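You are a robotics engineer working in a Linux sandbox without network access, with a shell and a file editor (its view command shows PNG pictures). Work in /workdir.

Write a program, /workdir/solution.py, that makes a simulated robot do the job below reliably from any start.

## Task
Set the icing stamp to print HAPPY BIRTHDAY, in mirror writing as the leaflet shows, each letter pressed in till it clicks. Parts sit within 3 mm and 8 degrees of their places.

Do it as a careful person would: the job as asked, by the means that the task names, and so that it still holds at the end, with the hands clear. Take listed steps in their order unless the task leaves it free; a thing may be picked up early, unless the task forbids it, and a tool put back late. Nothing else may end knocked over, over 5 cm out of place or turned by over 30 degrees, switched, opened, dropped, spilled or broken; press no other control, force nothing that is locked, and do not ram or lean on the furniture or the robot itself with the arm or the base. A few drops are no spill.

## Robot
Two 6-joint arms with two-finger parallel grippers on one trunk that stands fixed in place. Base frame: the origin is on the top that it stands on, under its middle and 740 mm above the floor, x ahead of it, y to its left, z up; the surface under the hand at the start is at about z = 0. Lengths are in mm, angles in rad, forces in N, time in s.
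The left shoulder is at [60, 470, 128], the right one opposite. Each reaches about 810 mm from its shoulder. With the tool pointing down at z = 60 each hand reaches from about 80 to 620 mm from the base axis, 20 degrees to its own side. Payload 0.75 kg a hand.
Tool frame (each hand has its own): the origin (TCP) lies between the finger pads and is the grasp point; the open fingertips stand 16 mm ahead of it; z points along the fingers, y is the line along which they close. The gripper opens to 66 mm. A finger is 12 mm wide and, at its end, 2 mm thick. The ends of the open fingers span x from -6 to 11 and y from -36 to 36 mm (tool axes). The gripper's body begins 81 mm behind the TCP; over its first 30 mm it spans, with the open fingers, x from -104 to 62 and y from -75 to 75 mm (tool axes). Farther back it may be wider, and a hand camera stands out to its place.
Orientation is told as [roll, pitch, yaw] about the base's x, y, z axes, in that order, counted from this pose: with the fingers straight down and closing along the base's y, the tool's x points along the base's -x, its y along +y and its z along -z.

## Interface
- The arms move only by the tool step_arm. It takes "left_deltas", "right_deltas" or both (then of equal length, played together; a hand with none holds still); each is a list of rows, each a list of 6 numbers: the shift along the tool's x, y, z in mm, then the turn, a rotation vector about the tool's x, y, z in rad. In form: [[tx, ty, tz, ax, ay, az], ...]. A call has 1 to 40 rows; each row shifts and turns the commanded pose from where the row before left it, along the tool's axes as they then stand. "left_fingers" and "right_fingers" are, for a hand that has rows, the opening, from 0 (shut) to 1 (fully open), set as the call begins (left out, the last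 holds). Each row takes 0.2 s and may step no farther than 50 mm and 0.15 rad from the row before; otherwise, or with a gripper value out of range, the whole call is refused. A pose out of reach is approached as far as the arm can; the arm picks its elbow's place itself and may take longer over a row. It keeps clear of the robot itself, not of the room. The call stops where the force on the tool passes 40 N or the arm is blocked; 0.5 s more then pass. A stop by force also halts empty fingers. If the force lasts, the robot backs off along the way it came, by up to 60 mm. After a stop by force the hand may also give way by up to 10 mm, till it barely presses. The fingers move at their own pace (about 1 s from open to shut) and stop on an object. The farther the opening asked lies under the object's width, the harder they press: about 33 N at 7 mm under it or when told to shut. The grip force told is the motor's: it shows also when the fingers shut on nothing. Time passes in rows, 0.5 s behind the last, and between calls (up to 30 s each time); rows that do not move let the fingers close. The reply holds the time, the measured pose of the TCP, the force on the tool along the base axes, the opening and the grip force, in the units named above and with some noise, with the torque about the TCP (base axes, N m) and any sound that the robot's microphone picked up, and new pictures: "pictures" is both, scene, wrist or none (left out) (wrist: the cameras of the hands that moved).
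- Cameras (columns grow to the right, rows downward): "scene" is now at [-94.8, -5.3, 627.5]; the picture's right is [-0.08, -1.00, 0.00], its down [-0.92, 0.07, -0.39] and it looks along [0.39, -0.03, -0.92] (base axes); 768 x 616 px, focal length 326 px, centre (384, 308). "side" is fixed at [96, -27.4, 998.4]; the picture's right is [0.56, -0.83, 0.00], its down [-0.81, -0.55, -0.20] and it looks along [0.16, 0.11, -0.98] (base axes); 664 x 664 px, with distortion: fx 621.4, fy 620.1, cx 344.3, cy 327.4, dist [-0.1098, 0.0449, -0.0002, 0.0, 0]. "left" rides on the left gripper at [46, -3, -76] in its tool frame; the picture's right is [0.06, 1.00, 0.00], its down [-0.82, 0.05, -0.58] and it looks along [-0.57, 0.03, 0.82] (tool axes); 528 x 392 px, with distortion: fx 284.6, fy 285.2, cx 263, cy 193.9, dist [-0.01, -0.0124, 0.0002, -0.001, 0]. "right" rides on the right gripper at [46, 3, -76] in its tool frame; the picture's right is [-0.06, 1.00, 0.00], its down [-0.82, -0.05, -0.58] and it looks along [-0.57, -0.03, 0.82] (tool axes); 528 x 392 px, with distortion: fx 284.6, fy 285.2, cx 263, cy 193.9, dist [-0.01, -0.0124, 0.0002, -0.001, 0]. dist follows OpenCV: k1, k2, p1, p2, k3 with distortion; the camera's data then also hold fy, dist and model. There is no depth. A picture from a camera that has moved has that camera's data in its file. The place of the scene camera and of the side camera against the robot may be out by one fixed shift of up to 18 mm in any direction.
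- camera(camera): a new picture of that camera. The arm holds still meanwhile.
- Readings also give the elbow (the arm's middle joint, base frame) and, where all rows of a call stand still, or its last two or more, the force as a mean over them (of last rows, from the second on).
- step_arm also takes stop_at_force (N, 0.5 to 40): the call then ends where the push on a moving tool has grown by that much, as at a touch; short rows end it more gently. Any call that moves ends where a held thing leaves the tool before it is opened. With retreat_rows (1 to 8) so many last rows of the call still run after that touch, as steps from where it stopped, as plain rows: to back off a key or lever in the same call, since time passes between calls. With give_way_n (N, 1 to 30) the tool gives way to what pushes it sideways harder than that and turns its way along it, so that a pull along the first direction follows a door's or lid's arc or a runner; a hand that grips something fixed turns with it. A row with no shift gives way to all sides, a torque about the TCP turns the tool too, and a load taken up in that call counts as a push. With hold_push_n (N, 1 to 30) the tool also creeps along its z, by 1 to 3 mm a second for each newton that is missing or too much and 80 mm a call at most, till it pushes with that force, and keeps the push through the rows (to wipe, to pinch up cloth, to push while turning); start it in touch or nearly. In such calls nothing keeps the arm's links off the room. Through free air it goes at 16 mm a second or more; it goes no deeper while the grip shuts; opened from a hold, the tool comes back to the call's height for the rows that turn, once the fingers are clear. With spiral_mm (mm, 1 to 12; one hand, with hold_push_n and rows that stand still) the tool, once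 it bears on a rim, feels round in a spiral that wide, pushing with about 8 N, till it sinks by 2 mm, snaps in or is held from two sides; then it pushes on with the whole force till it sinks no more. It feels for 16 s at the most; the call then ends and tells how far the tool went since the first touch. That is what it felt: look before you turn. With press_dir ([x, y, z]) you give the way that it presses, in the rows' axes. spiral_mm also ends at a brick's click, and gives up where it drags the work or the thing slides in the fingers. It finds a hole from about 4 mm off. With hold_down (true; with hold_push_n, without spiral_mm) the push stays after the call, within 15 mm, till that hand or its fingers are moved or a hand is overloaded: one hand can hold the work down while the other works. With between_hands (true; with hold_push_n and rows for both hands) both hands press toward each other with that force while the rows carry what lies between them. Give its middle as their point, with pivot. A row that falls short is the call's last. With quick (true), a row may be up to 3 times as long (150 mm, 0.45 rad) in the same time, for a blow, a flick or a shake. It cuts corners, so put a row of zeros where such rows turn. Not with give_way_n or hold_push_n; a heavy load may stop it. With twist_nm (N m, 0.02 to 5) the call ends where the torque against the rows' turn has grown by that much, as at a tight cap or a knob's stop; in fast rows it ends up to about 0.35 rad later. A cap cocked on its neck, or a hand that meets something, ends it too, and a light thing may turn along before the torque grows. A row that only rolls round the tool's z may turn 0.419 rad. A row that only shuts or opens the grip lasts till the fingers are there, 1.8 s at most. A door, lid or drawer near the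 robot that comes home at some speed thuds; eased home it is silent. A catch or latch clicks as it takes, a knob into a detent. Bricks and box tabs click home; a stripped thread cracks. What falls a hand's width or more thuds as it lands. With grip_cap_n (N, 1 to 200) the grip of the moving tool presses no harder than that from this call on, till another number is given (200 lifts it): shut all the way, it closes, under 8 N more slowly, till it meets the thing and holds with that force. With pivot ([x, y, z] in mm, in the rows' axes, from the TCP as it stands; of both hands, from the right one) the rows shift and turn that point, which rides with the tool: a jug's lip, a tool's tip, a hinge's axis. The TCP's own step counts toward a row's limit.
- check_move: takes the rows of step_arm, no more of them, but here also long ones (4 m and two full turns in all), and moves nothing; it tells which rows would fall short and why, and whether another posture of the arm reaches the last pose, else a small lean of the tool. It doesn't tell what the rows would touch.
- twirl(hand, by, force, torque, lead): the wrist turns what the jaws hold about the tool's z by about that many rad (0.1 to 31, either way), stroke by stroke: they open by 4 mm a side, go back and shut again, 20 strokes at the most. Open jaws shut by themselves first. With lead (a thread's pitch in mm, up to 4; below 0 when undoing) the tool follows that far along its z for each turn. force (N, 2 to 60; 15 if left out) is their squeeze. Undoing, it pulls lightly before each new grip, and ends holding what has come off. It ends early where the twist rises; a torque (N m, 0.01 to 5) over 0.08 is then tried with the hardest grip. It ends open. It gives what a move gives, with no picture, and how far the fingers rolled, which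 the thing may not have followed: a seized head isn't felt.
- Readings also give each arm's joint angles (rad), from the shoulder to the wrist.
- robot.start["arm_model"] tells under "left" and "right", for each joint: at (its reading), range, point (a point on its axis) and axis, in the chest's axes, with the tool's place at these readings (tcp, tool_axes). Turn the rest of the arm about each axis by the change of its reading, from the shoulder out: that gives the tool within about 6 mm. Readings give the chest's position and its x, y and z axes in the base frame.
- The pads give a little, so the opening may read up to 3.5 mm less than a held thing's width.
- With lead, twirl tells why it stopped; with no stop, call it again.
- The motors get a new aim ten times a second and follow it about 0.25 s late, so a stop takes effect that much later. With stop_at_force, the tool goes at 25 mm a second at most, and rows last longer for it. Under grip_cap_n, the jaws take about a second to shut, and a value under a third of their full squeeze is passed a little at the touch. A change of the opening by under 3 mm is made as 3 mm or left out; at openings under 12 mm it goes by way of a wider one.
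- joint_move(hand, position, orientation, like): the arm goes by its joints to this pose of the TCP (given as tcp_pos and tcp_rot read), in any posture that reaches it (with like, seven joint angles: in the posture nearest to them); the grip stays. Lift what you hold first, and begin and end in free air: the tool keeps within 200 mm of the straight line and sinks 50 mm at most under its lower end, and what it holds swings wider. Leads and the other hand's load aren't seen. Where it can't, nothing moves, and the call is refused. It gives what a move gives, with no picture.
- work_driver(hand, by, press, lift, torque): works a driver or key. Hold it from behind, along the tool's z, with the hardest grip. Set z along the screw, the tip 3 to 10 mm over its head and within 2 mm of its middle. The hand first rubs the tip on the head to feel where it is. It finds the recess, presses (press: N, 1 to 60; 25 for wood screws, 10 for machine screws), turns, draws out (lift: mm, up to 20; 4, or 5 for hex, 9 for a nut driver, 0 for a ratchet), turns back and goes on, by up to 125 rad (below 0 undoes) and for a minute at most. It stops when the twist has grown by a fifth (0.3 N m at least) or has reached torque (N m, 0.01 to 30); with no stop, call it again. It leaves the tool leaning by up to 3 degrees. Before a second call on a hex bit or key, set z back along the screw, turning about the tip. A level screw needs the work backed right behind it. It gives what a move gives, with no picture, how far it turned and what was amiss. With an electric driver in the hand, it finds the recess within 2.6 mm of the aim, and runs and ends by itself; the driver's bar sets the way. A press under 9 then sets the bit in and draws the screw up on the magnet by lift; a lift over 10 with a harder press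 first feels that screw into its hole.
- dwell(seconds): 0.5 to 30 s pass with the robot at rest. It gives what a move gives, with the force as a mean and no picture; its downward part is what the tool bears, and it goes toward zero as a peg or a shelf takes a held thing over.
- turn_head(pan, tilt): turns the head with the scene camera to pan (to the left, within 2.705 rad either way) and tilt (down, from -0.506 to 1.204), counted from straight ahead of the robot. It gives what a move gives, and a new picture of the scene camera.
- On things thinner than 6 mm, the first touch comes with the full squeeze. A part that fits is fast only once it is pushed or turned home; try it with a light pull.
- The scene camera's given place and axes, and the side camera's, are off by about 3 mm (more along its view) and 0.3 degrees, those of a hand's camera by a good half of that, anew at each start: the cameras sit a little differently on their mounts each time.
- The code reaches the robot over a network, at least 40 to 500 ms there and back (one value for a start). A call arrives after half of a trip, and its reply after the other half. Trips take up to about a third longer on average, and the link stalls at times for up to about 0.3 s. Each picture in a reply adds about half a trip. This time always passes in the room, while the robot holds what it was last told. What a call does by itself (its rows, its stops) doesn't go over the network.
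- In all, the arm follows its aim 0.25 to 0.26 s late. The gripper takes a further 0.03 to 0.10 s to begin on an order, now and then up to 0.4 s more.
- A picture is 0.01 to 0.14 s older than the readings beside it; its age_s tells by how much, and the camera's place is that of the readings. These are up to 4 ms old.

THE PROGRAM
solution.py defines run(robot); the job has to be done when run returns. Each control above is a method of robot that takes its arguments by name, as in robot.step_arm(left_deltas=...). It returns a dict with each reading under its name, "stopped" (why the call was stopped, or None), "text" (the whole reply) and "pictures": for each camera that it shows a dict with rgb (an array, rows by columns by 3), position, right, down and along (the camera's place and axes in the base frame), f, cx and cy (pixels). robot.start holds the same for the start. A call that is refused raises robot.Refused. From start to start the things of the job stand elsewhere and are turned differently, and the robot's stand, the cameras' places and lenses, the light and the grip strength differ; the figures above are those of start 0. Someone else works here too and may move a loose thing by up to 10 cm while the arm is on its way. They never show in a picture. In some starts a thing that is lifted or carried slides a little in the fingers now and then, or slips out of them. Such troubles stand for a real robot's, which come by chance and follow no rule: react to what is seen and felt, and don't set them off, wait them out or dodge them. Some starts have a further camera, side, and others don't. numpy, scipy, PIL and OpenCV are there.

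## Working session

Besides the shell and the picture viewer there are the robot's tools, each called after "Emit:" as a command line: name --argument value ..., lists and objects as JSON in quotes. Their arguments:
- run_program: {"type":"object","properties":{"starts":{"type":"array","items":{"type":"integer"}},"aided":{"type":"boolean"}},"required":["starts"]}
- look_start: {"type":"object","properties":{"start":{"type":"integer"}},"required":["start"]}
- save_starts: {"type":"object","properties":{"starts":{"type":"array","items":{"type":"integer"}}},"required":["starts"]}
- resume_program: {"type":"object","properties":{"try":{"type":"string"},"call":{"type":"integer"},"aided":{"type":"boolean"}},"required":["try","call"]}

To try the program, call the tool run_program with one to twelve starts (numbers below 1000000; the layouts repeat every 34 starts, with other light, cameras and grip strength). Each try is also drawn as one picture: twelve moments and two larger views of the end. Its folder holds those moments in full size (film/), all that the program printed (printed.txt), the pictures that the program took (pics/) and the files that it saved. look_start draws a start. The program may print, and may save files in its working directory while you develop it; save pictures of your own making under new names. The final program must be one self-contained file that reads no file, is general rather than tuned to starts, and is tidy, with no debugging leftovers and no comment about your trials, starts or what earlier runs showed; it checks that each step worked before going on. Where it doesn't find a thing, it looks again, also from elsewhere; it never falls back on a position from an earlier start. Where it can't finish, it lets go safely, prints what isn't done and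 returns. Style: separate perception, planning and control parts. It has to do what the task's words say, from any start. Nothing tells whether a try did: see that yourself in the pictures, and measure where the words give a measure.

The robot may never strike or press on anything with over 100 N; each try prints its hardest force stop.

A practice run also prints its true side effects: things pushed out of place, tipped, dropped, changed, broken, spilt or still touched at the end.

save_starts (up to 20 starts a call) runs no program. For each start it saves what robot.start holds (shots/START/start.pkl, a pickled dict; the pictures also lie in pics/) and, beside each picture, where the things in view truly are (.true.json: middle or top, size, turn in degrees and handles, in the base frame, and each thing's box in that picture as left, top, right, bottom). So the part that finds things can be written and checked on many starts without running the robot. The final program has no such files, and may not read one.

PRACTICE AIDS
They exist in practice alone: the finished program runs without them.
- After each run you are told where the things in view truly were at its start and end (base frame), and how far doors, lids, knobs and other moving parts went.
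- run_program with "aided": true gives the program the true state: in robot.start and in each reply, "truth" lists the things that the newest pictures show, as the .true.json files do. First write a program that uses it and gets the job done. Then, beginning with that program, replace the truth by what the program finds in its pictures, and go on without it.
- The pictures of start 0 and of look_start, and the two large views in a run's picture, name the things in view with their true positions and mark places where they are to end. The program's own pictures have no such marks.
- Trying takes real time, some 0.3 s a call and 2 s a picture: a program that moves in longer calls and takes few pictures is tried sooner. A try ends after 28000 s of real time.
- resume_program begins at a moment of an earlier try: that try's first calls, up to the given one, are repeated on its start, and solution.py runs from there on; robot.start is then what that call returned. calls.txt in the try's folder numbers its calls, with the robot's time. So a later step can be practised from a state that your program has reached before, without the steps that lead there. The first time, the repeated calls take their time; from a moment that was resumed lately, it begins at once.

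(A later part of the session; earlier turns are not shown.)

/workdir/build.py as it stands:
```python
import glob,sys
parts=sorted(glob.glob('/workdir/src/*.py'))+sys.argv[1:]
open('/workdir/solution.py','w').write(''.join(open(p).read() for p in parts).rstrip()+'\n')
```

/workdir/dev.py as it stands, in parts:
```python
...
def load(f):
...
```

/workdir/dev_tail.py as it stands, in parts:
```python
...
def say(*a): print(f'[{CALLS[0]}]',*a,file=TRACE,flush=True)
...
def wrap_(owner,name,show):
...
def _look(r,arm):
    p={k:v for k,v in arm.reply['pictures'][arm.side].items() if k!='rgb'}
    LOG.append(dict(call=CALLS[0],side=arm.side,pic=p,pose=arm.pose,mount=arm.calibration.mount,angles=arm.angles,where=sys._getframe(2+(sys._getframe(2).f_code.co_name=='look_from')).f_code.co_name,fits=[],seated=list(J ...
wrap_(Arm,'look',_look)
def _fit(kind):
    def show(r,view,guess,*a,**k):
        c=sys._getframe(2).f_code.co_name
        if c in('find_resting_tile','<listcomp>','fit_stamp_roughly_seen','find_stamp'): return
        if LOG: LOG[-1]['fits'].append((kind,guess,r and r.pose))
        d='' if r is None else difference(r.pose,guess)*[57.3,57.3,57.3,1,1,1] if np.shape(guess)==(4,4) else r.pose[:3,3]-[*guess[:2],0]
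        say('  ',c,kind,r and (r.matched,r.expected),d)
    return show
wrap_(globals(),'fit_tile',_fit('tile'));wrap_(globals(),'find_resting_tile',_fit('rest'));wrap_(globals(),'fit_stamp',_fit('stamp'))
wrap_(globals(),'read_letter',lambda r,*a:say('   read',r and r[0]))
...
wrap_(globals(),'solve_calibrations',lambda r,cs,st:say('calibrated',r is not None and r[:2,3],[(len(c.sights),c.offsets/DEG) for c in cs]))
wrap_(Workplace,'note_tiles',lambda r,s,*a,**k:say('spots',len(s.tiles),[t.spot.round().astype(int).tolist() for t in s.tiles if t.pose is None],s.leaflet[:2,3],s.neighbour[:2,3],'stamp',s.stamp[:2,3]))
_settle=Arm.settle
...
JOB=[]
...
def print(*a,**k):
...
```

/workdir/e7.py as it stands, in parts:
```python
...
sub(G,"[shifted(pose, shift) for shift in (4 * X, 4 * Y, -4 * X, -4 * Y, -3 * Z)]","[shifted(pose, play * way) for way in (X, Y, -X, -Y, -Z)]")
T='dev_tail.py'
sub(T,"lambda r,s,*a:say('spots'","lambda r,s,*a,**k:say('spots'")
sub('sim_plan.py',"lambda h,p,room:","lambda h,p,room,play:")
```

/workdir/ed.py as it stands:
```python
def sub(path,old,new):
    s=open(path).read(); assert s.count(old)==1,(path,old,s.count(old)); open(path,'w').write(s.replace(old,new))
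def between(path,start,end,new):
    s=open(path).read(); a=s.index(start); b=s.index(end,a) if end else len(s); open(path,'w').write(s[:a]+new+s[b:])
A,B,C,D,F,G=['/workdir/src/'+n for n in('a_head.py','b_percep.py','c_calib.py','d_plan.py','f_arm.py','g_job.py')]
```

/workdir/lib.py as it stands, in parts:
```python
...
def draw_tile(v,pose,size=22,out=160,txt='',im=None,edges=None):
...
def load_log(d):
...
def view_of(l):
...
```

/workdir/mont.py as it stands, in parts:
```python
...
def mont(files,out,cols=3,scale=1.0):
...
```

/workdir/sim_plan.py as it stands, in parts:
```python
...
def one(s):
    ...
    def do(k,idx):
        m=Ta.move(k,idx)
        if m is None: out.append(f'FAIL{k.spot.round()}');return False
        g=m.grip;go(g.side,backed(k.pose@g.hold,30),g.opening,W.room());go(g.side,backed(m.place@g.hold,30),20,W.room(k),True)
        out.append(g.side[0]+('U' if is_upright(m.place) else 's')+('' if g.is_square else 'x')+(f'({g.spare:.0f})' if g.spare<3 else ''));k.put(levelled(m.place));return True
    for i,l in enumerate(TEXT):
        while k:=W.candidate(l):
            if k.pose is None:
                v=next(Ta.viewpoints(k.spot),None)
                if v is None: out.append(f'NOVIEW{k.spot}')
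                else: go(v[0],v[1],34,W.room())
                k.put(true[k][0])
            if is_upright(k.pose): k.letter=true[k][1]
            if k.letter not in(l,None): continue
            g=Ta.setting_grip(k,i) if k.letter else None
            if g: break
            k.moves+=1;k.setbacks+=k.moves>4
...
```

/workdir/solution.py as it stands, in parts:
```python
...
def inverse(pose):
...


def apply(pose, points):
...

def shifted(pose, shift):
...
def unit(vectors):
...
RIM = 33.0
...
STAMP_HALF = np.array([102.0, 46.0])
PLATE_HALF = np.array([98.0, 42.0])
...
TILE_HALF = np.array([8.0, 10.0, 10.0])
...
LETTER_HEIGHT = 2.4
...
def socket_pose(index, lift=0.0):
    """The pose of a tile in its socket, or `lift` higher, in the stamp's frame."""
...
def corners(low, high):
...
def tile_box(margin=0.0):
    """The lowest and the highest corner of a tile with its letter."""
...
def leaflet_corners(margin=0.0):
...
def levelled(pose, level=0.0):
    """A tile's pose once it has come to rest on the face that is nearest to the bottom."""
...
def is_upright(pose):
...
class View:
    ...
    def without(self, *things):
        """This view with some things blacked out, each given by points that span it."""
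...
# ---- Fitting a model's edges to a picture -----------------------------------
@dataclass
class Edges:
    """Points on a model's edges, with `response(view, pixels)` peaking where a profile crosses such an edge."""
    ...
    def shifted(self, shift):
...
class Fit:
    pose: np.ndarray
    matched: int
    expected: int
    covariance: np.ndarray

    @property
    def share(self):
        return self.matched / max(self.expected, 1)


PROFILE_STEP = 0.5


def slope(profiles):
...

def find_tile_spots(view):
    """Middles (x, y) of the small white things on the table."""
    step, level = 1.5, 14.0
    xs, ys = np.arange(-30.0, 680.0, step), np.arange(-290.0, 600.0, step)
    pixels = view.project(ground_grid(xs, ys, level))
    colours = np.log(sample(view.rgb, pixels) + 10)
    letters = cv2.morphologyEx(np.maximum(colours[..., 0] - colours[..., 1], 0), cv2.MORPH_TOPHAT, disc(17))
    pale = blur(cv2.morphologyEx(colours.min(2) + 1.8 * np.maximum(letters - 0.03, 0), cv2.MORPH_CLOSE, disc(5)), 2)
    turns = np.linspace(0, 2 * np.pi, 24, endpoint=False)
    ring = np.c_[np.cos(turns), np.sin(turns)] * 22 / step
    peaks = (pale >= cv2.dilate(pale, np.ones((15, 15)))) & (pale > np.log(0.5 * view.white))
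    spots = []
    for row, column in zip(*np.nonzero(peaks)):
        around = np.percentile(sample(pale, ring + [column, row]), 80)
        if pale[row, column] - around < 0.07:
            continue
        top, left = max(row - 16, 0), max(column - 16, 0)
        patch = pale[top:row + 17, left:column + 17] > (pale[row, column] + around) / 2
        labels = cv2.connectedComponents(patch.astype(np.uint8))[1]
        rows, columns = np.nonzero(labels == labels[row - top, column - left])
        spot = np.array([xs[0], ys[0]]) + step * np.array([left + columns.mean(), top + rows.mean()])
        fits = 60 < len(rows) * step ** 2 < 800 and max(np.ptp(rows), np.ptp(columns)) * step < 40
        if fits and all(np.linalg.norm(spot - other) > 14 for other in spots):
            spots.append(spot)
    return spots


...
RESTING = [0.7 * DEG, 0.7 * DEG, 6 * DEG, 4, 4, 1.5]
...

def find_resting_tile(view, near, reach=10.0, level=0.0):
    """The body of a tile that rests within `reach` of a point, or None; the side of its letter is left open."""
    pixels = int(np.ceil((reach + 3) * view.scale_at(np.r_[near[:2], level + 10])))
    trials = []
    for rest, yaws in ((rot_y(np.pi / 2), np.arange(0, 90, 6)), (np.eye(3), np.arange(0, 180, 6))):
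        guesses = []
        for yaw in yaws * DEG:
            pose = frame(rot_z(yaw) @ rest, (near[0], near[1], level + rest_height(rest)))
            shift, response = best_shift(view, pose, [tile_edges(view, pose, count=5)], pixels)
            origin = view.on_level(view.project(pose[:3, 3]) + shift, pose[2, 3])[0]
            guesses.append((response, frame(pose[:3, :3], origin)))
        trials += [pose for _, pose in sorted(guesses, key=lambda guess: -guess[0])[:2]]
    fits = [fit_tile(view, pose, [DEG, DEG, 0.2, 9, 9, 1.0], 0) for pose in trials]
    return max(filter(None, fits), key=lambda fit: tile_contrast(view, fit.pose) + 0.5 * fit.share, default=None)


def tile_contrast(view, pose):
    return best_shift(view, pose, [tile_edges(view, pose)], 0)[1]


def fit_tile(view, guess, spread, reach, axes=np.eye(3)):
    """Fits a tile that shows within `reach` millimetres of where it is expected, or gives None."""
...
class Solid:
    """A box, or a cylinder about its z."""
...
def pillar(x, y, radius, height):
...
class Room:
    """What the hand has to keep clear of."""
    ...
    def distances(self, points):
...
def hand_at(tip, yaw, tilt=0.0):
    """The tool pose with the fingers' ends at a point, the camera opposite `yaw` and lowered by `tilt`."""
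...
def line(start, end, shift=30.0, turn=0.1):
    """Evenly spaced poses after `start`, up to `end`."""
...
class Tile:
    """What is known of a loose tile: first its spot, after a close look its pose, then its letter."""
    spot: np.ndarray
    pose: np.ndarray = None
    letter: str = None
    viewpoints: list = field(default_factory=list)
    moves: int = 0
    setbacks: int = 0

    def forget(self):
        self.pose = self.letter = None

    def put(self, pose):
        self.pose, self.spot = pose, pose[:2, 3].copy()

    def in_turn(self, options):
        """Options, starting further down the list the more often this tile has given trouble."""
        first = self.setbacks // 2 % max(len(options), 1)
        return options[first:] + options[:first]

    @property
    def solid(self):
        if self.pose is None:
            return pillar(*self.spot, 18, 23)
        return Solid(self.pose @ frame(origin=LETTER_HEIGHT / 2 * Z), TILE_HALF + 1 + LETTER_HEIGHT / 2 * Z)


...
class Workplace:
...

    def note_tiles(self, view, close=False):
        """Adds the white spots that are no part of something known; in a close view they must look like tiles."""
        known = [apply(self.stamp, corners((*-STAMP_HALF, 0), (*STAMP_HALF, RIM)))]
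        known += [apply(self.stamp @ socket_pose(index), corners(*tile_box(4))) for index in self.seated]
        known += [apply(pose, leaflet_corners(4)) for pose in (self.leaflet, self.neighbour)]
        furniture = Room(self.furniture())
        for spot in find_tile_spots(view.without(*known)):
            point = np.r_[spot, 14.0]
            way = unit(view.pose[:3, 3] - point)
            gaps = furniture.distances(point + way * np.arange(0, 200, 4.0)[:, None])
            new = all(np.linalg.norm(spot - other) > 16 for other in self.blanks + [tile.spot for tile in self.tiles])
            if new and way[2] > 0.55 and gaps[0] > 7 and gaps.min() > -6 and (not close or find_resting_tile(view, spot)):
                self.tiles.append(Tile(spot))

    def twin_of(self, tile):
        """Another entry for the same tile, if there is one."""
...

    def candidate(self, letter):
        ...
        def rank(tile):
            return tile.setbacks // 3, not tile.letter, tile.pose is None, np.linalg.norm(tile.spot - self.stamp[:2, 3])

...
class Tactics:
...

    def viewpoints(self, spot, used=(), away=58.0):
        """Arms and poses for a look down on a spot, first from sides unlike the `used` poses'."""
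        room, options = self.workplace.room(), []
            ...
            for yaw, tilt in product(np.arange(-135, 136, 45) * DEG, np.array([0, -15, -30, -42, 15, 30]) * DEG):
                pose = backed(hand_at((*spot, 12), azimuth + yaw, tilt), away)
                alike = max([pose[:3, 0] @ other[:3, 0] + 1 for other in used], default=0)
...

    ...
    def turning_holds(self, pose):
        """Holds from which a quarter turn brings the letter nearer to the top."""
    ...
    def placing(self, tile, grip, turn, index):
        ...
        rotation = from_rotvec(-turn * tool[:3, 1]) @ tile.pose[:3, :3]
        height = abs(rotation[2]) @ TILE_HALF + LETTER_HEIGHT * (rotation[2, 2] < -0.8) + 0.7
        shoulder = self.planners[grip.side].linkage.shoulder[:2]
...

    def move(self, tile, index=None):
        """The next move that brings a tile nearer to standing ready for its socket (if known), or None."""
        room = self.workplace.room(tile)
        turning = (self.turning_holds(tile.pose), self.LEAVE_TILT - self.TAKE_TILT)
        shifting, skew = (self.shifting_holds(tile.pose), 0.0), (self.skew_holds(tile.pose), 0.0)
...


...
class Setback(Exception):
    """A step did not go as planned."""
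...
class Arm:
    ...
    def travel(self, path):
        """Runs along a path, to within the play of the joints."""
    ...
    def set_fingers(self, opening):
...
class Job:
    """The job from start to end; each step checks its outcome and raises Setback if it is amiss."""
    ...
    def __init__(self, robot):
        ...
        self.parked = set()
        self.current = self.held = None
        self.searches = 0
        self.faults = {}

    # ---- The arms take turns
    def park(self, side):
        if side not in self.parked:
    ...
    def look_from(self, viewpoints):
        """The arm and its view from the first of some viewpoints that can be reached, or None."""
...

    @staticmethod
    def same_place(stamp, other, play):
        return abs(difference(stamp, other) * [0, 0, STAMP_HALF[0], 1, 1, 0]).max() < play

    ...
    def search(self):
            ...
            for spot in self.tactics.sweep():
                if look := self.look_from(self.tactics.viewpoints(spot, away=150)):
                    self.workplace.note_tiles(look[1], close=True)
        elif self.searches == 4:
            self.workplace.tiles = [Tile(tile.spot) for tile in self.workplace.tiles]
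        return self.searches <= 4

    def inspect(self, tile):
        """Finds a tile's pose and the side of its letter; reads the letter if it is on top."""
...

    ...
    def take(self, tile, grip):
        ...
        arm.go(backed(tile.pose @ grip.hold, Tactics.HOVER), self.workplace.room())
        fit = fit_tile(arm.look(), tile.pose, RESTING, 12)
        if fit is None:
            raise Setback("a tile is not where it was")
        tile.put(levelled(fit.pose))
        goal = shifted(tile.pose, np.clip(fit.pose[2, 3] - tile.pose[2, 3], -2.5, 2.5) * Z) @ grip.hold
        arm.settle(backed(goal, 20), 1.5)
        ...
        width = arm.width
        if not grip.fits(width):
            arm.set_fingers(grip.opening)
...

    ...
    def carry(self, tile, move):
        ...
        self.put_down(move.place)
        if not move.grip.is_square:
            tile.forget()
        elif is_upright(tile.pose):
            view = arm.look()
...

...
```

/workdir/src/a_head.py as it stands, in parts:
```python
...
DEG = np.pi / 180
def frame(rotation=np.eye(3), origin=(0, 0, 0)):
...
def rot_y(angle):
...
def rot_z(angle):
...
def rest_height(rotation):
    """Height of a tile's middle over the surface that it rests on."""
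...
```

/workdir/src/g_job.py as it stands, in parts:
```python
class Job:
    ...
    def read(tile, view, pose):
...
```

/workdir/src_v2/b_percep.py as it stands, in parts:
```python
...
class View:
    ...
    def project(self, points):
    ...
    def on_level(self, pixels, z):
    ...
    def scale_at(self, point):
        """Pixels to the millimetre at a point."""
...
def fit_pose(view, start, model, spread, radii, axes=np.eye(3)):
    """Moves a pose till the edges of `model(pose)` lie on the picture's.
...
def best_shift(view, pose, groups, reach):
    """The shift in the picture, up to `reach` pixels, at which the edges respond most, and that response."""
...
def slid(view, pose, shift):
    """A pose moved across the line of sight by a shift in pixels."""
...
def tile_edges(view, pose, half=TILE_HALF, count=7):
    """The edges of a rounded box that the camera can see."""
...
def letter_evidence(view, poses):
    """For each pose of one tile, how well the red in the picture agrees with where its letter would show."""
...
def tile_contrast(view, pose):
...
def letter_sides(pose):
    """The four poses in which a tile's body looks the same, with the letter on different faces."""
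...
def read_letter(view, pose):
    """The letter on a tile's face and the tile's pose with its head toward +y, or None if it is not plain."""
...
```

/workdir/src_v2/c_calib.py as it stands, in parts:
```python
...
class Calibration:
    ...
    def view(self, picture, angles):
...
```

```bash
cd /workdir; for s in 45 46 58 54; do echo == $s; grep -B8 -A5 "fingers shut" runs/018_start$s/trace.txt | grep -v "spots\|settle" | cut -c1-130; done
```

```text
== 45
[410]    inspect rest (38, 49) [-2.7  0.3  9.9]
[410]    evidence [-52.5  -8.6   0.    2.5]
[413]    inspect tile (31, 49) [-0.5 -1.5  2.8  1.  -0.6  1.6]
[413]    evidence [-45.3 -13.1   0.    2.1]
[420] move [300.4  -1.8] None ('left', 21.5, 's', array([298.,  18.]))
[423]    take tile (35, 48) [-1.6  1.3 -0.4 -2.7  2.  -3. ]
[427] PRINT Setback: the fingers shut to 19 mm.
[433]    inspect rest (23, 28) [-2.2  0.5  7.9]
[433]    evidence [-7.9 -8.8 28.9 -9. ]
[440] move [295.5   0.7] None ('left', 15.8, 's', array([316.,  18.]))
[443]    take tile (49, 49) [ 0.2 -0.8 -0.2  1.   0.7 -0.1]
--
[606]    evidence [68.1 -8.8  0.  -5.7]
[606]    read L
[609]    inspect rest (32, 46) [-2.8  2.7 10.1]
[609]    evidence [-53.6  30.3   0.   -5.8]
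[616] move [158.  -37.1] None ('left', 5.9, 'U', array([172.,   0.]))
[619]    take tile (32, 47) [-0.2  0.1 -0.6  0.1  2.1 -4.4]
[624] PRINT Setback: the fingers shut to 19 mm.
[630]    inspect rest (28, 28) [-1.7 -3.1  8. ]
[630]    evidence [22.3 -9.9 -8.3 -7.7]
[637] move [156.3 -38.1] None ('left', 4.3, 'U', array([172.,   0.]))
[640]    take tile (44, 44) [-1.3  1.1  0.1 -1.3 -0.7 -3. ]
== 46
[881]      stamp at [161.7 164.2   0.2] -106.1
[881]    read A
[884]    inspect rest (52, 57) [0.6 0.2 9.4]
[884]    evidence [ -6.3  -2.  -22.8 -40.2]
[891] move [ 378.2 -146.2] None ('left', 19.4, 's', array([316.,  54.]))
[894]    take tile (41, 49) [-0.  -0.  -1.4  1.4 -1.1  1.4]
[904] PRINT Setback: the fingers shut to 22 mm.
[910]    inspect rest (28, 28) [-0.7 -1.2  8.3]
[910]    evidence [-8.6 -9.9 -9.4 -8.2]
[913]    inspect tile (32, 46) [-0.4 -0.3 -0.7  0.7  0.5 -0.8]
[913]    evidence [ 30.1 -10.   -5.8  -9.6]
== 58
[255]    evidence [114.3  -8.4   0.   -8.1]
[255]    read D
[258]    inspect rest (39, 49) [ 0.5 -0.1  9.4]
[258]    evidence [-52.1  -9.    1.   -7.8]
[275] move [442.8 187. ] None ('left', 11.6, 's', array([424., 234.]))
[278]    take tile (37, 49) [-0.6  1.   0.3  0.6 -1.8 -4.7]
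[283] PRINT Setback: the fingers shut to 22 mm.
[289]    inspect rest (57, 60) [-0.3  1.6  8.8]
[289]    evidence [-15.5 -17.4  -7.2   1.6]
[296] move [443.2 186.8] None ('left', 8.5, 's', array([424., 234.]))
[299]    take tile (40, 49) [-0.1  0.7 -0.2 -0.9  0.8 -0.3]
--
[530]    carry tile (49, 49) [ 0.3  0.4 -0.5 -0.6 -2.1 -0.2]
[530]    read B
[533]    inspect rest (41, 49) [-1.8  0.9 11.5]
[533]    evidence [-53.8  14.8   0.   -7.2]
[536] move [330.1  10.5] None ('left', 20.1, 's', array([334.,  54.]))
[539]    take tile (37, 49) [ 2.4 -1.6  0.6 -2.4  0.4 -0.8]
[543] PRINT Setback: the fingers shut to 19 mm.
[549]    inspect rest (20, 28) [ 0.7 -0.7  8.7]
[549]    evidence [10.7 -9.6 -9.6 -8.3]
[552] move [328.4  10.2] None ('left', 17.9, 's', array([334.,  54.]))
[555]    take tile (41, 49) [ 0.6 -0.7 -0.1  0.3  0.5 -1.3]
== 54
[561]    carry tile (49, 49) [ 0.1  0.4  0.3 -1.6  0.3 -1.9]
[561]    read Y
[564]    inspect rest (21, 28) [-3.7  2.5  8.1]
[564]    evidence [-9.  -9.3 -9.6 19.2]
[567] move [351.7 391.7] None ('left', 32.4, 's', array([370., 396.]))
[570]    take tile (41, 49) [ 0.8  0.6  0.2 -0.2 -0.6 -0.6]
[576] PRINT Setback: the fingers shut to 0 mm.
[582]    inspect rest (22, 28) [-3.4  0.7  8.6]
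[582]    evidence [ -8.   -8.3 -10.1  27.7]
[587] move [310.2 331.7] None ('left', 4.8, 's', array([406., 324.]))
[590]    take tile (47, 49) [ 0.6  0.3  0.2  0.7 -1.   2.4]
```

```bash
cd /workdir && rm -f v/a.png; cat > show2.py <<'EOF'
exec(open('lib.py').read())
ims=[]
for a in sys.argv[1:]:
    d,cs=a.split(':');L=load_log(d)
    for c in cs.split(','):
        l=L[int(c)];v=view_of(l)
        for k,g,r in l['fits']:
            if k=='stamp': continue
            P=r if r is not None else g if g.ndim==2 else frame(origin=(*g[:2],10))
            ims.append(draw_tile(v,P,26,240,f"{d[-2:]} {c} {l['where']} {r is not None}"))
mont(ims,'v/a.png',min(5,len(ims)),1)
EOF
python show2.py 018_start45:410,413,423,609,619 018_start46:884,894 018_start58:258,278,289,533,539
```

```text
(no output)
```

View /workdir/v/a.png

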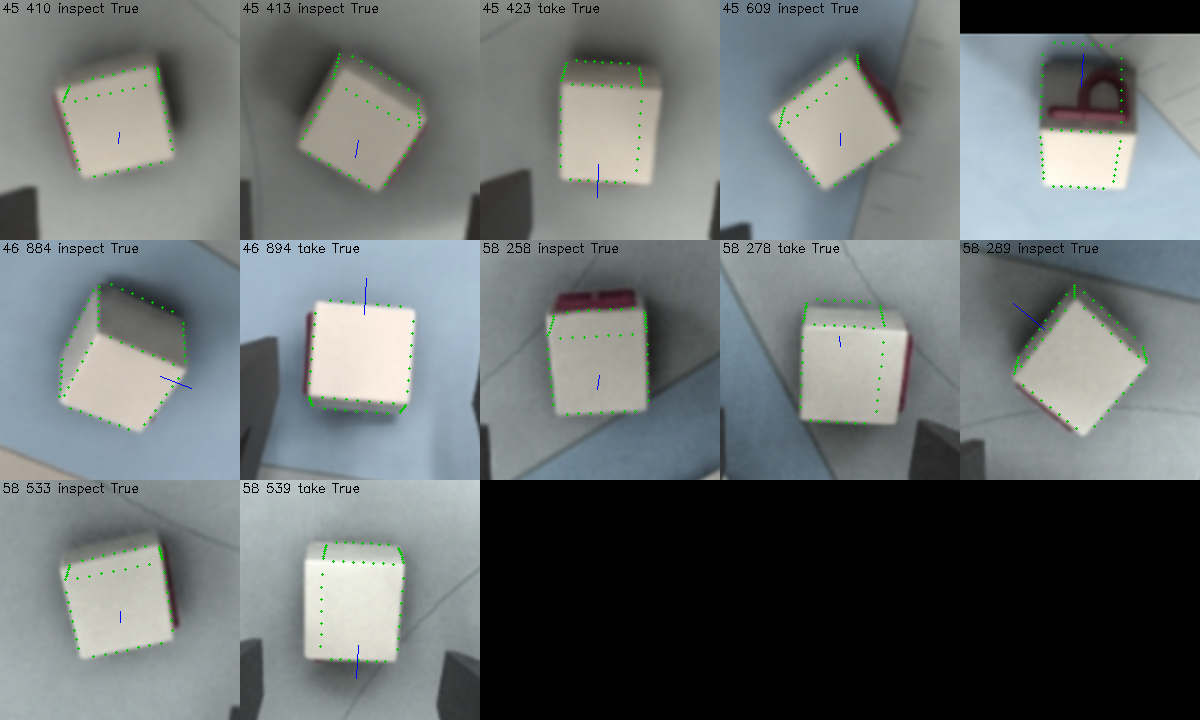

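```bash
cd /workdir && cat > q6.py <<'EOF'
exec(open('lib.py').read())
from multiprocessing import Pool
def hyp(view,near,reach=14,level=0.):
    pixels = int(np.ceil((reach + 3) * view.scale_at(np.r_[near[:2], level + 10])));res=[]
    for rest, yaws in ((rot_y(np.pi / 2), np.arange(0, 90, 6)), (np.eye(3), np.arange(0, 180, 6))):
        guesses = []
        for yaw in yaws * DEG:
            pose = frame(rot_z(yaw) @ rest, (near[0], near[1], level + rest_height(rest)))
            shift, response = best_shift(view, pose, [tile_edges(view, pose, count=5)], pixels)
            origin = view.on_level(view.project(pose[:3, 3]) + shift, pose[2, 3])[0]
            guesses.append((response, frame(pose[:3, :3], origin)))
        fs=[]
        for _, pose in sorted(guesses, key=lambda guess: -guess[0])[:2]:
            start = slid(view, pose, best_shift(view, pose, [tile_edges(view, pose)], 0)[0])
            f=fit_pose(view, start, lambda pose: [tile_edges(view, pose)], [DEG, DEG, 0.2, 9, 9, 1.0], (3, 2.5, 2, 1.5))
            fs.append((tile_contrast(view,f.pose),f.share,f.matched,f.expected,letter_evidence(view,letter_sides(f.pose)),f.pose))
        res.append(max(fs,key=lambda f:f[0]+.5*f[1]))
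    return res
def one(d):
    out=[]
    for c,l in load_log(d).items():
        for k,g,r in l['fits']:
            if k=='rest' and r is not None and 'file' in l:
                v=view_of(l);h=hyp(v,g);out.append((d,c,h,read_letter(v,h[1][5]) is not None))
    return out
ds=[os.path.basename(p) for p in sorted(glob.glob('runs/01[278]_*'))] if (os:=__import__('os')) else 0
with Pool(2) as P: R=sum(P.map(one,ds),[])
pickle.dump(R,open('rest.pkl','wb'));print(len(R),sum(r[3] for r in R))
EOF
time python q6.py; cat > q7.py <<'EOF'
import pickle,numpy as np
np.set_printoptions(linewidth=200,suppress=True,precision=2)
R=pickle.load(open('rest.pkl','rb'))
sc=lambda f:f[0]+.5*f[1]
for up in(0,1):
    d=np.array([sc(h[0])-sc(h[1]) for _,_,h,u in R if u==up]);print(up,len(d),np.percentile(d,[0,1,2,5,10,25,50,75,90,99,100]))
    d=np.array([h[1][4][0] for _,_,h,u in R if u==up]);print(' top evidence',np.percentile(d,[0,1,2,5,10,25,50,75,90,99,100]))
for d,c,h,u in R:
    if not u and sc(h[0])-sc(h[1])<0.03: print(d,c,np.array(h[0][:4]),h[0][4],np.array(h[1][:4]),h[1][4])
EOF
python q7.py
```

```text
564 227
0 337 [-0.39 -0.11 -0.03  0.04  0.06  0.11  0.16  0.27  0.63  0.81  0.85]
 top evidence [-55.6  -55.16 -54.88 -54.4  -54.   -53.45 -52.95 -52.15 -46.38 -14.03  92.94]
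1 227 [-0.61 -0.57 -0.54 -0.51 -0.39 -0.31 -0.27 -0.23 -0.18 -0.11 -0.02]
 top evidence [ 44.96  66.06  68.07  71.54  74.93  88.79 109.57 118.79 134.94 137.76 144.51]
012_start15 491 [ 0.45  0.61 17.   28.  ] [-8.63 -9.22 -9.3  10.  ] [ 0.5   0.75 21.   28.  ] [-51.45  -6.9    0.    -7.25]
012_start15 497 [ 0.45  0.64 18.   28.  ] [-1.55 -9.95 -9.05 -2.25] [ 0.56  0.79 22.   28.  ] [-48.58  -7.65   0.    -5.81]
012_start15 503 [ 0.47  0.59 29.   49.  ] [ -1.86 -10.75 -21.25  -1.28] [ 0.55  0.78 38.   49.  ] [-10.21  -1.88   0.   -15.8 ]
012_start15 545 [ 0.51  0.82 23.   28.  ] [-8.73 -8.73 -9.6  -9.45] [ 0.57  0.89 25.   28.  ] [-40.51  -4.04   0.    -7.3 ]
012_start19 194 [ 0.62  0.8  39.   49.  ] [ -8.7   -6.3  -10.6   64.51] [ 0.63  0.76 37.   49.  ] [-52.15  -7.4    0.43  -9.3 ]
012_start22 161 [ 0.65  0.82 40.   49.  ] [ -9.95  -5.87 -10.1  -20.1 ] [ 0.65  0.8  39.   49.  ] [-51.97  -8.45   0.    -7.5 ]
012_start29 509 [ 0.32  0.38 21.   56.  ] [-5.95 -6.6  26.01 24.83] [ 0.53  0.75 33.   44.  ] [ 92.94  -6.5    0.   -10.7 ]
012_start9 720 [ 0.66  0.68 43.   63.  ] [ -8.   -14.15 -13.2   -7.55] [ 0.63  0.69 34.   49.  ] [-54.95  -6.85   0.   -10.55]
017_start22 708 [ 0.66  0.68 42.   62.  ] [-15.55  -6.55  -6.9   53.29] [ 0.62  0.7  42.   60.  ] [-52.55  -5.1    0.3   46.5 ]
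018_start45 410 [ 0.54  0.8  39.   49.  ] [-10.5   -5.95   1.04 -19.7 ] [ 0.58  0.78 38.   49.  ] [-52.47  -8.6    0.     2.53]
018_start45 609 [ 0.56  0.65 32.   49.  ] [ 30.2   -6.6   -7.45 -16.8 ] [ 0.58  0.7  32.   46.  ] [-53.55  30.34   0.    -5.8 ]
018_start55 402 [ 0.62  0.84 41.   49.  ] [ -9.05   0.12 -10.4  -18.15] [ 0.64  0.76 37.   49.  ] [-49.31  -7.55   0.    -9.25]
018_start58 258 [ 0.65  0.8  39.   49.  ] [-10.55  -5.75  -9.35  70.02] [ 0.66  0.8  39.   49.  ] [-52.05  -8.95   1.05  -7.75]
018_start58 533 [ 0.58  0.82 40.   49.  ] [ 16.1  -6.1  -9.2 -19.3] [ 0.64  0.84 41.   49.  ] [-53.75  14.76   0.    -7.25]
real	0m59.532s
user	1m51.729s
sys	0m0.679s
```

```bash
cd /workdir && rm -rf src_v3 && cp -r src src_v3 && cat > e8.py <<'EOF'
from ed import *
between(B,"def find_resting_tile(view","def tile_contrast",'''def likeliest_poses(view, poses, reach, count):
    """Of some poses of a tile, each moved level by up to `reach`, those whose edges the picture bears out best."""
    guesses = []
    for pose in poses:
        pixels = int(np.ceil(reach * view.scale_at(pose[:3, 3])))
        shift, response = best_shift(view, pose, [tile_edges(view, pose, count=5)], pixels)
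        guesses.append((response, frame(pose[:3, :3], view.on_level(view.project(pose[:3, 3]) + shift, pose[2, 3])[0])))
    return [pose for _, pose in sorted(guesses, key=lambda guess: -guess[0])[:count]]


def find_resting_tile(view, near):
    """The body of a tile that rests on the table near a spot, or None; the side of its letter is left open."""
    def merit(fit):
        usual = abs(fit.pose[2, 0]) > 0.5 or letter_evidence(view, [fit.pose])[0] > 20
        return tile_contrast(view, fit.pose) + 0.5 * fit.share + 0.1 * usual

    trials = []
    for rest, yaws in ((rot_y(np.pi / 2), np.arange(0, 90, 6)), (np.eye(3), np.arange(0, 180, 6))):
        trials += likeliest_poses(view, [frame(rot_z(yaw) @ rest, (*near, rest_height(rest))) for yaw in yaws * DEG], 17, 2)
    fits = [fit_tile(view, pose, [DEG, DEG, 0.2, 9, 9, 1.0], 0) for pose in trials]
    return max(filter(None, fits), key=merit, default=None)


def find_fallen_tile(view, near):
    """The body of a tile that has fallen on the stamp near a spot, however it is turned; or None."""
    poses = [frame(rotation, (*near, RIM + 8)) for rotation in Rotation.random(900, 0).as_matrix()]
    fits = [fit_tile(view, pose, [0.3, 0.3, 0.3, 6, 6, 5], 0) for pose in likeliest_poses(view, poses, 10, 20)]
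    return max(filter(None, fits), key=lambda fit: tile_contrast(view, fit.pose) + 0.5 * fit.share, default=None)


''')
sub(B,'''def find_tile_spots(view):
    """Middles (x, y) of the small white things on the table."""
    step, level = 1.5, 14.0
''','''def find_tile_spots(view, level):
    """Middles (x, y) of the small white things at a level over the table."""
    step = 1.5
''')
between(D,"    @property\n    def solid(self):","@dataclass\nclass Workplace",'''    @property
    def solid(self):
        if self.pose is None:
            return pillar(*self.spot, 18, self.level + 23)
        return Solid(self.pose @ frame(origin=LETTER_HEIGHT / 2 * Z), TILE_HALF + 1 + LETTER_HEIGHT / 2 * Z)


''')
sub(D,'''    """What is known of a loose tile: first its spot, after a close look its pose, then its letter."""
    spot: np.ndarray
''','''    """What is known of a loose tile: first its spot, after a close look its pose, then its letter.

    `level` is the height of what it lies on: the table, or the stamp if it has fallen there.
    """
    spot: np.ndarray
    level: float = 0.0
''')
between(D,"    def note_tiles(self","    def twin_of",'''    def without_seated(self, view):
        return view.without(*(apply(self.stamp @ socket_pose(index), corners(*tile_box(3))) for index in self.seated))

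    def note_tiles(self, view, close=False):
        """Adds the white spots that are no part of something known; in a close view they must look like tiles."""
        view, furniture = self.without_seated(view), Room(self.furniture())
        for spot in find_tile_spots(view, RIM + 12):
            if (abs(apply(inverse(self.stamp), (*spot, 0))[:2]) < PLATE_HALF).all() and self.is_new(spot):
                self.tiles.append(Tile(spot, RIM))
        known = [apply(self.stamp, corners((*-STAMP_HALF, 0), (*STAMP_HALF, RIM)))]
        known += [apply(pose, leaflet_corners(4)) for pose in (self.leaflet, self.neighbour)]
        for spot in find_tile_spots(view.without(*known), 14):
            point = np.r_[spot, 14.0]
            way = unit(view.pose[:3, 3] - point)
            gaps = furniture.distances(point + way * np.arange(0, 200, 4.0)[:, None])
            in_the_open = way[2] > 0.55 and gaps[0] > 7 and gaps.min() > -6
            if in_the_open and self.is_new(spot) and (not close or find_resting_tile(view, spot)):
                self.tiles.append(Tile(spot))

    def is_new(self, spot):
        return all(np.linalg.norm(spot - other) > 16 for other in self.blanks + [tile.spot for tile in self.tiles])

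''')
sub(D,'''            return tile.setbacks // 3, not tile.letter, tile.pose is None, np.linalg.norm(tile.spot - self.stamp[:2, 3])''',
'''            way = np.linalg.norm(tile.spot - self.stamp[:2, 3])
            return tile.setbacks // 3, -tile.level, not tile.letter, tile.pose is None, way''')
sub(D,"def viewpoints(self, spot, used=(), away=58.0):","def viewpoints(self, spot, level, used=(), away=58.0):")
sub(D,"hand_at((*spot, 12), azimuth","hand_at((*spot, level + 12), azimuth")
sub(D,"        turning = (self.turning_holds(tile.pose), self","        turning = ([] if tile.level else self.turning_holds(tile.pose), self")
sub(G,"self.tactics.viewpoints(spot, away=150)","self.tactics.viewpoints(spot, 0, away=150)")
sub(G,"[Tile(tile.spot) for tile","[Tile(tile.spot, tile.level) for tile")
between(G,"    def inspect(self, tile):","    @staticmethod\n    def read",'''    def looks_at(self, tile, count):
        """Close views of a tile, each from another side."""
        for _ in range(count):
            look = self.look_from(self.tactics.viewpoints(tile.spot, tile.level, tile.viewpoints[-3:]))
            if look is None:
                return
            tile.viewpoints.append(look[0].pose)
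            yield self.workplace.without_seated(look[1])

    def inspect(self, tile):
        """Finds a tile's pose and the side of its letter; reads the letter if it is on top."""
        find = find_fallen_tile if tile.level else find_resting_tile
        body, evidence = None, np.zeros(4)
        for count, view in enumerate(self.looks_at(tile, 4), 1):
            fit = find(view, tile.spot) if body is None else fit_tile(view, body, RESTING, 8)
            if fit is None and body is None and count == 2:
                break
            if fit is None:
                continue
            body, tile.spot = fit.pose, fit.pose[:2, 3]
            if self.workplace.twin_of(tile):
                return self.workplace.tiles.remove(tile)
            if tile.level:
                return tile.put(body)
            evidence += letter_evidence(view, letter_sides(body))
            second, first = np.sort(evidence)[-2:]
            if count == 4 or (first > second + 3 and (first > 1 or count == 3)):
                pose = letter_sides(body)[evidence.argmax()]
                if not is_upright(pose):
                    return tile.put(levelled(pose))
                if self.read(tile, view, pose):
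                    return None
        if body is None:
            self.workplace.tiles.remove(tile)
            self.workplace.blanks.append(tile.spot)
        raise Setback(f"no tile is to be made out at {tile.spot.round()}")

''')
sub(G,'''        fit = fit_tile(arm.look(), tile.pose, RESTING, 12)
''','''        fit = fit_tile(self.workplace.without_seated(arm.look()), tile.pose, RESTING, 12)
''')
sub(G,"        tile.put(levelled(fit.pose))\n        goal =","        tile.put(fit.pose if tile.level else levelled(fit.pose))\n        goal =")
sub(G,"        if not grip.fits(width):","        if not (arm.laden if tile.level else grip.fits(width)):")
sub(G,'''        self.held = None
        tile.put(levelled(place))
''','''        self.held = None
        tile.put(levelled(place))
        if tile.level or not grip.is_square:
            tile.forget()
        tile.level = 0.0
''')
sub(G,'''        if not move.grip.is_square:
            tile.forget()
        elif is_upright(tile.pose):''','''        if tile.pose is not None and is_upright(tile.pose):''')
sub(D,"+ LETTER_HEIGHT * (rotation[2, 2] < -0.8) + 0.7","+ LETTER_HEIGHT * (rotation[2, 2] < -0.8) + (5.0 if tile.level else 0.7)")
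sub('sim_plan.py',"Ta.viewpoints(k.spot)","Ta.viewpoints(k.spot,0)")
T='dev_tail.py'
sub(T,"if c in('find_resting_tile',","if c in('find_resting_tile','find_fallen_tile',")
sub(T,"wrap_(globals(),'fit_stamp',","wrap_(globals(),'find_fallen_tile',_fit('fallen'));wrap_(globals(),'fit_stamp',")
sub(T,"[t.spot.round().astype(int).tolist() for t in s.tiles if t.pose is None]","[t.spot.round().astype(int).tolist()+['up']*bool(t.level) for t in s.tiles if t.pose is None]")
sub(T,"stamp=JOB[0].workplace.stamp))","stamp=JOB[0].workplace.stamp,truth=arm.reply.get('truth')))")
EOF
python e8.py && cat > drop_tail.py <<'EOF'

DROPS=[];RNG=np.random.default_rng()
_line_up=Job.line_up
def line_up_(self,arm,hold,index):
    if DROPS.count(index)<1 and index>=1 and len(DROPS)<7:
        DROPS.append(index);k=RNG.integers(3)
        off=[RNG.uniform(-25,25),RNG.uniform(-25,25),RNG.uniform(0,15)] if k else [RNG.uniform(-2,2),RNG.uniform(-2,2),-20]
        arm.travel(line(arm.pose,shifted(arm.pose,off)))
        arm.set_fingers(30);r=arm.robot.camera(camera='scene')
        say('DROP',index,off,[(t['name'][0],t['centre'],t['tilt']) for t in r['truth'] if 'tile' in t['name'] and t['centre'][2]>20 and (t['centre'][2]!=37 or t['tilt'])])
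        arm.opening=0
        raise Setback('forced drop')
    return _line_up(self,arm,hold,index)
Job.line_up=line_up_
EOF
python build.py dev_tail.py drop_tail.py && python -c "import ast;ast.parse(open('solution.py').read())"; python sim_plan.py 0 2
```

```text
0 8s 10 6 ls 9
1 10s 10 6 ls 11
```

```bash
cd /workdir && ls && wc -l src/*.py && cat drop_tail.py && cat dev_tail.py && cat build.py
```

```text
build.py
c1.py
c2.py
cams0.pkl
crop.py
dev.py
dev_tail.py
drop_tail.py
e1.py
e2.py
e3.py
e4.py
e5.py
e6.py
e7.py
e8.py
ed.py
g1.py
g2.py
g3.py
g4.py
g5.py
g6.py
k1.py
k2.py
kin0.py
l1.py
l2.py
l3.py
leaf_all.py
leaflets.pkl
lib.py
m1.py
m2.pkl
m2.py
m3.py
m4.py
mont.py
p1.py
p2.py
pics
q1.py
q2.py
q3.py
q4.py
q5.py
q6.py
q7.py
rest.pkl
runs
s1.py
s2.py
shots
show.py
show2.py
sim_plan.py
solution.py
src
src_v1
src_v2
src_v3
start0
t1.py
t10.py
t11.py
t12.py
t13.py
t2.py
t3.py
t4.py
t5.py
t6.py
t7.py
t8.py
t9.py
t9b.py
trace.txt
truths.py
v
x1.py
x2.py
  261 src/a_head.py
  543 src/b_percep.py
   56 src/c_calib.py
  471 src/d_plan.py
  188 src/f_arm.py
  374 src/g_job.py
 1893 total

DROPS=[];RNG=np.random.default_rng()
_line_up=Job.line_up
def line_up_(self,arm,hold,index):
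    if DROPS.count(index)<1 and index>=1 and len(DROPS)<7:
        DROPS.append(index);k=RNG.integers(3)
        off=[RNG.uniform(-25,25),RNG.uniform(-25,25),RNG.uniform(0,15)] if k else [RNG.uniform(-2,2),RNG.uniform(-2,2),-20]
        arm.travel(line(arm.pose,shifted(arm.pose,off)))
        arm.set_fingers(30);r=arm.robot.camera(camera='scene')
        say('DROP',index,off,[(t['name'][0],t['centre'],t['tilt']) for t in r['truth'] if 'tile' in t['name'] and t['centre'][2]>20 and (t['centre'][2]!=37 or t['tilt'])])
        arm.opening=0
        raise Setback('forced drop')
    return _line_up(self,arm,hold,index)
Job.line_up=line_up_
import pickle, sys, functools, traceback
np.set_printoptions(linewidth=200,suppress=True,precision=1)
LOG=[];CALLS=[0];TRACE=open('trace.txt','w')
def say(*a): print(f'[{CALLS[0]}]',*a,file=TRACE,flush=True)
class Spy:
    def __init__(s,robot): s._r=robot;s.start=robot.start;s.Refused=robot.Refused
    def __getattr__(s,name):
        f=getattr(s._r,name)
        def g(**k):
            CALLS[0]+=1;r=f(**k)
            extra=[l for l in r['text'].split('\n') if l and not l.startswith(('time','left_','right_','left joints allow','right joints allow','chest','head','truth','every row'))]
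            if r['stopped'] or extra: say('   reply',name,r['stopped'],[e[:200] for e in extra if not e.startswith('stopped')])
            return r
        return g
def wrap_(owner,name,show):
    f=owner[name] if isinstance(owner,dict) else getattr(owner,name)
    @functools.wraps(f)
    def g(*a,**k):
        r=f(*a,**k);show(r,*a,**k);return r
    if isinstance(owner,dict): owner[name]=g
    else: setattr(owner,name,g)
def _look(r,arm):
    p={k:v for k,v in arm.reply['pictures'][arm.side].items() if k!='rgb'}
    LOG.append(dict(call=CALLS[0],side=arm.side,pic=p,pose=arm.pose,mount=arm.calibration.mount,angles=arm.angles,where=sys._getframe(2+(sys._getframe(2).f_code.co_name=='look_from')).f_code.co_name,fits=[],seated=list(JOB[0].workplace.seated),stamp=JOB[0].workplace.stamp,truth=arm.reply.get('truth')))
wrap_(Arm,'look',_look)
def _fit(kind):
    def show(r,view,guess,*a,**k):
        c=sys._getframe(2).f_code.co_name
        if c in('find_resting_tile','find_fallen_tile','<listcomp>','fit_stamp_roughly_seen','find_stamp'): return
        if LOG: LOG[-1]['fits'].append((kind,guess,r and r.pose))
        d='' if r is None else difference(r.pose,guess)*[57.3,57.3,57.3,1,1,1] if np.shape(guess)==(4,4) else r.pose[:3,3]-[*guess[:2],0]
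        say('  ',c,kind,r and (r.matched,r.expected),d)
    return show
wrap_(globals(),'fit_tile',_fit('tile'));wrap_(globals(),'find_resting_tile',_fit('rest'));wrap_(globals(),'find_fallen_tile',_fit('fallen'));wrap_(globals(),'fit_stamp',_fit('stamp'))
wrap_(globals(),'read_letter',lambda r,*a:say('   read',r and r[0]))
wrap_(globals(),'letter_evidence',lambda r,*a:say('   evidence',r))
wrap_(Tactics,'move',lambda r,s,t,*a:say('move',t.spot,t.letter,r and (r.grip.side,round(r.grip.spare,1),'U' if is_upright(r.place) else 's',r.place[:2,3])))
wrap_(Job,'can_reach',lambda r,s,side,p,*a:r or say('   cannot reach',side,apply(p,TIP)))
wrap_(Job,'fetch',lambda r,s,i:say('SET',i,TEXT[i],r and r[0].spot))
wrap_(globals(),'solve_calibrations',lambda r,cs,st:say('calibrated',r is not None and r[:2,3],[(len(c.sights),c.offsets/DEG) for c in cs]))
wrap_(Workplace,'note_tiles',lambda r,s,*a,**k:say('spots',len(s.tiles),[t.spot.round().astype(int).tolist()+['up']*bool(t.level) for t in s.tiles if t.pose is None],s.leaflet[:2,3],s.neighbour[:2,3],'stamp',s.stamp[:2,3]))
_settle=Arm.settle
def settle_(self,goal,*a,**k):
    c=CALLS[0];_settle(self,goal,*a,**k);m=difference(self.pose@frame(origin=TIP),goal@frame(origin=TIP))
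    say('     settle',a,CALLS[0]-c,m*[57.3,57.3,57.3,1,1,1])
Arm.settle=settle_
JOB=[]
wrap_(Job,'__init__',lambda r,s,*a:JOB.append(s))

_print=print
def print(*a,**k):
    if 'file' not in k:
        say('PRINT',*a);PRINTS.append(a)
        if sys.exc_info()[0] and not isinstance(sys.exc_info()[1],Setback): say(traceback.format_exc())
        if len(PRINTS)>6: return
    _print(*a,**k)
PRINTS=[]
SIGHT=[]
wrap_(Job,'sight_socket',lambda r,s,arm,hold,i:(SIGHT.append((r,i)),say('     hold',difference(r[0],JOB[0].held[1].hold)*[57.3,57.3,57.3,1,1,1])))
def state(tag,arm):
    (hold,stamp),index=SIGHT[-1]
    P=inverse(stamp@socket_pose(index))@arm.pose@inverse(hold);b=apply(P,[0,0,-10])
    say('  ',tag,'bottom',b+[0,0,10],to_rotvec(P[:3,:3])/DEG,'force',arm.force,'w',arm.width)
def _send(r,arm,*a,**k):
    f=sys._getframe(2)
    if f.f_code.co_name=='press' or f.f_code.co_name=='advance' and f.f_back.f_code.co_name=='push_home': state(f.f_code.co_name,arm)
wrap_(Arm,'send',_send)
wrap_(Job,'sight_stamp',lambda r,s,*a:say('     stamp at',r[:3,3],round(heading(r[:3,0])/DEG,1)))
_run=run
def run(robot):
    try: _run(Spy(robot))
    finally:
        pickle.dump(LOG,open('log.pkl','wb'))
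        _print('seated',len(JOB[0].workplace.seated),'prints',len(PRINTS))
import glob,sys
parts=sorted(glob.glob('/workdir/src/*.py'))+sys.argv[1:]
open('/workdir/solution.py','w').write(''.join(open(p).read() for p in parts).rstrip()+'\n')
```

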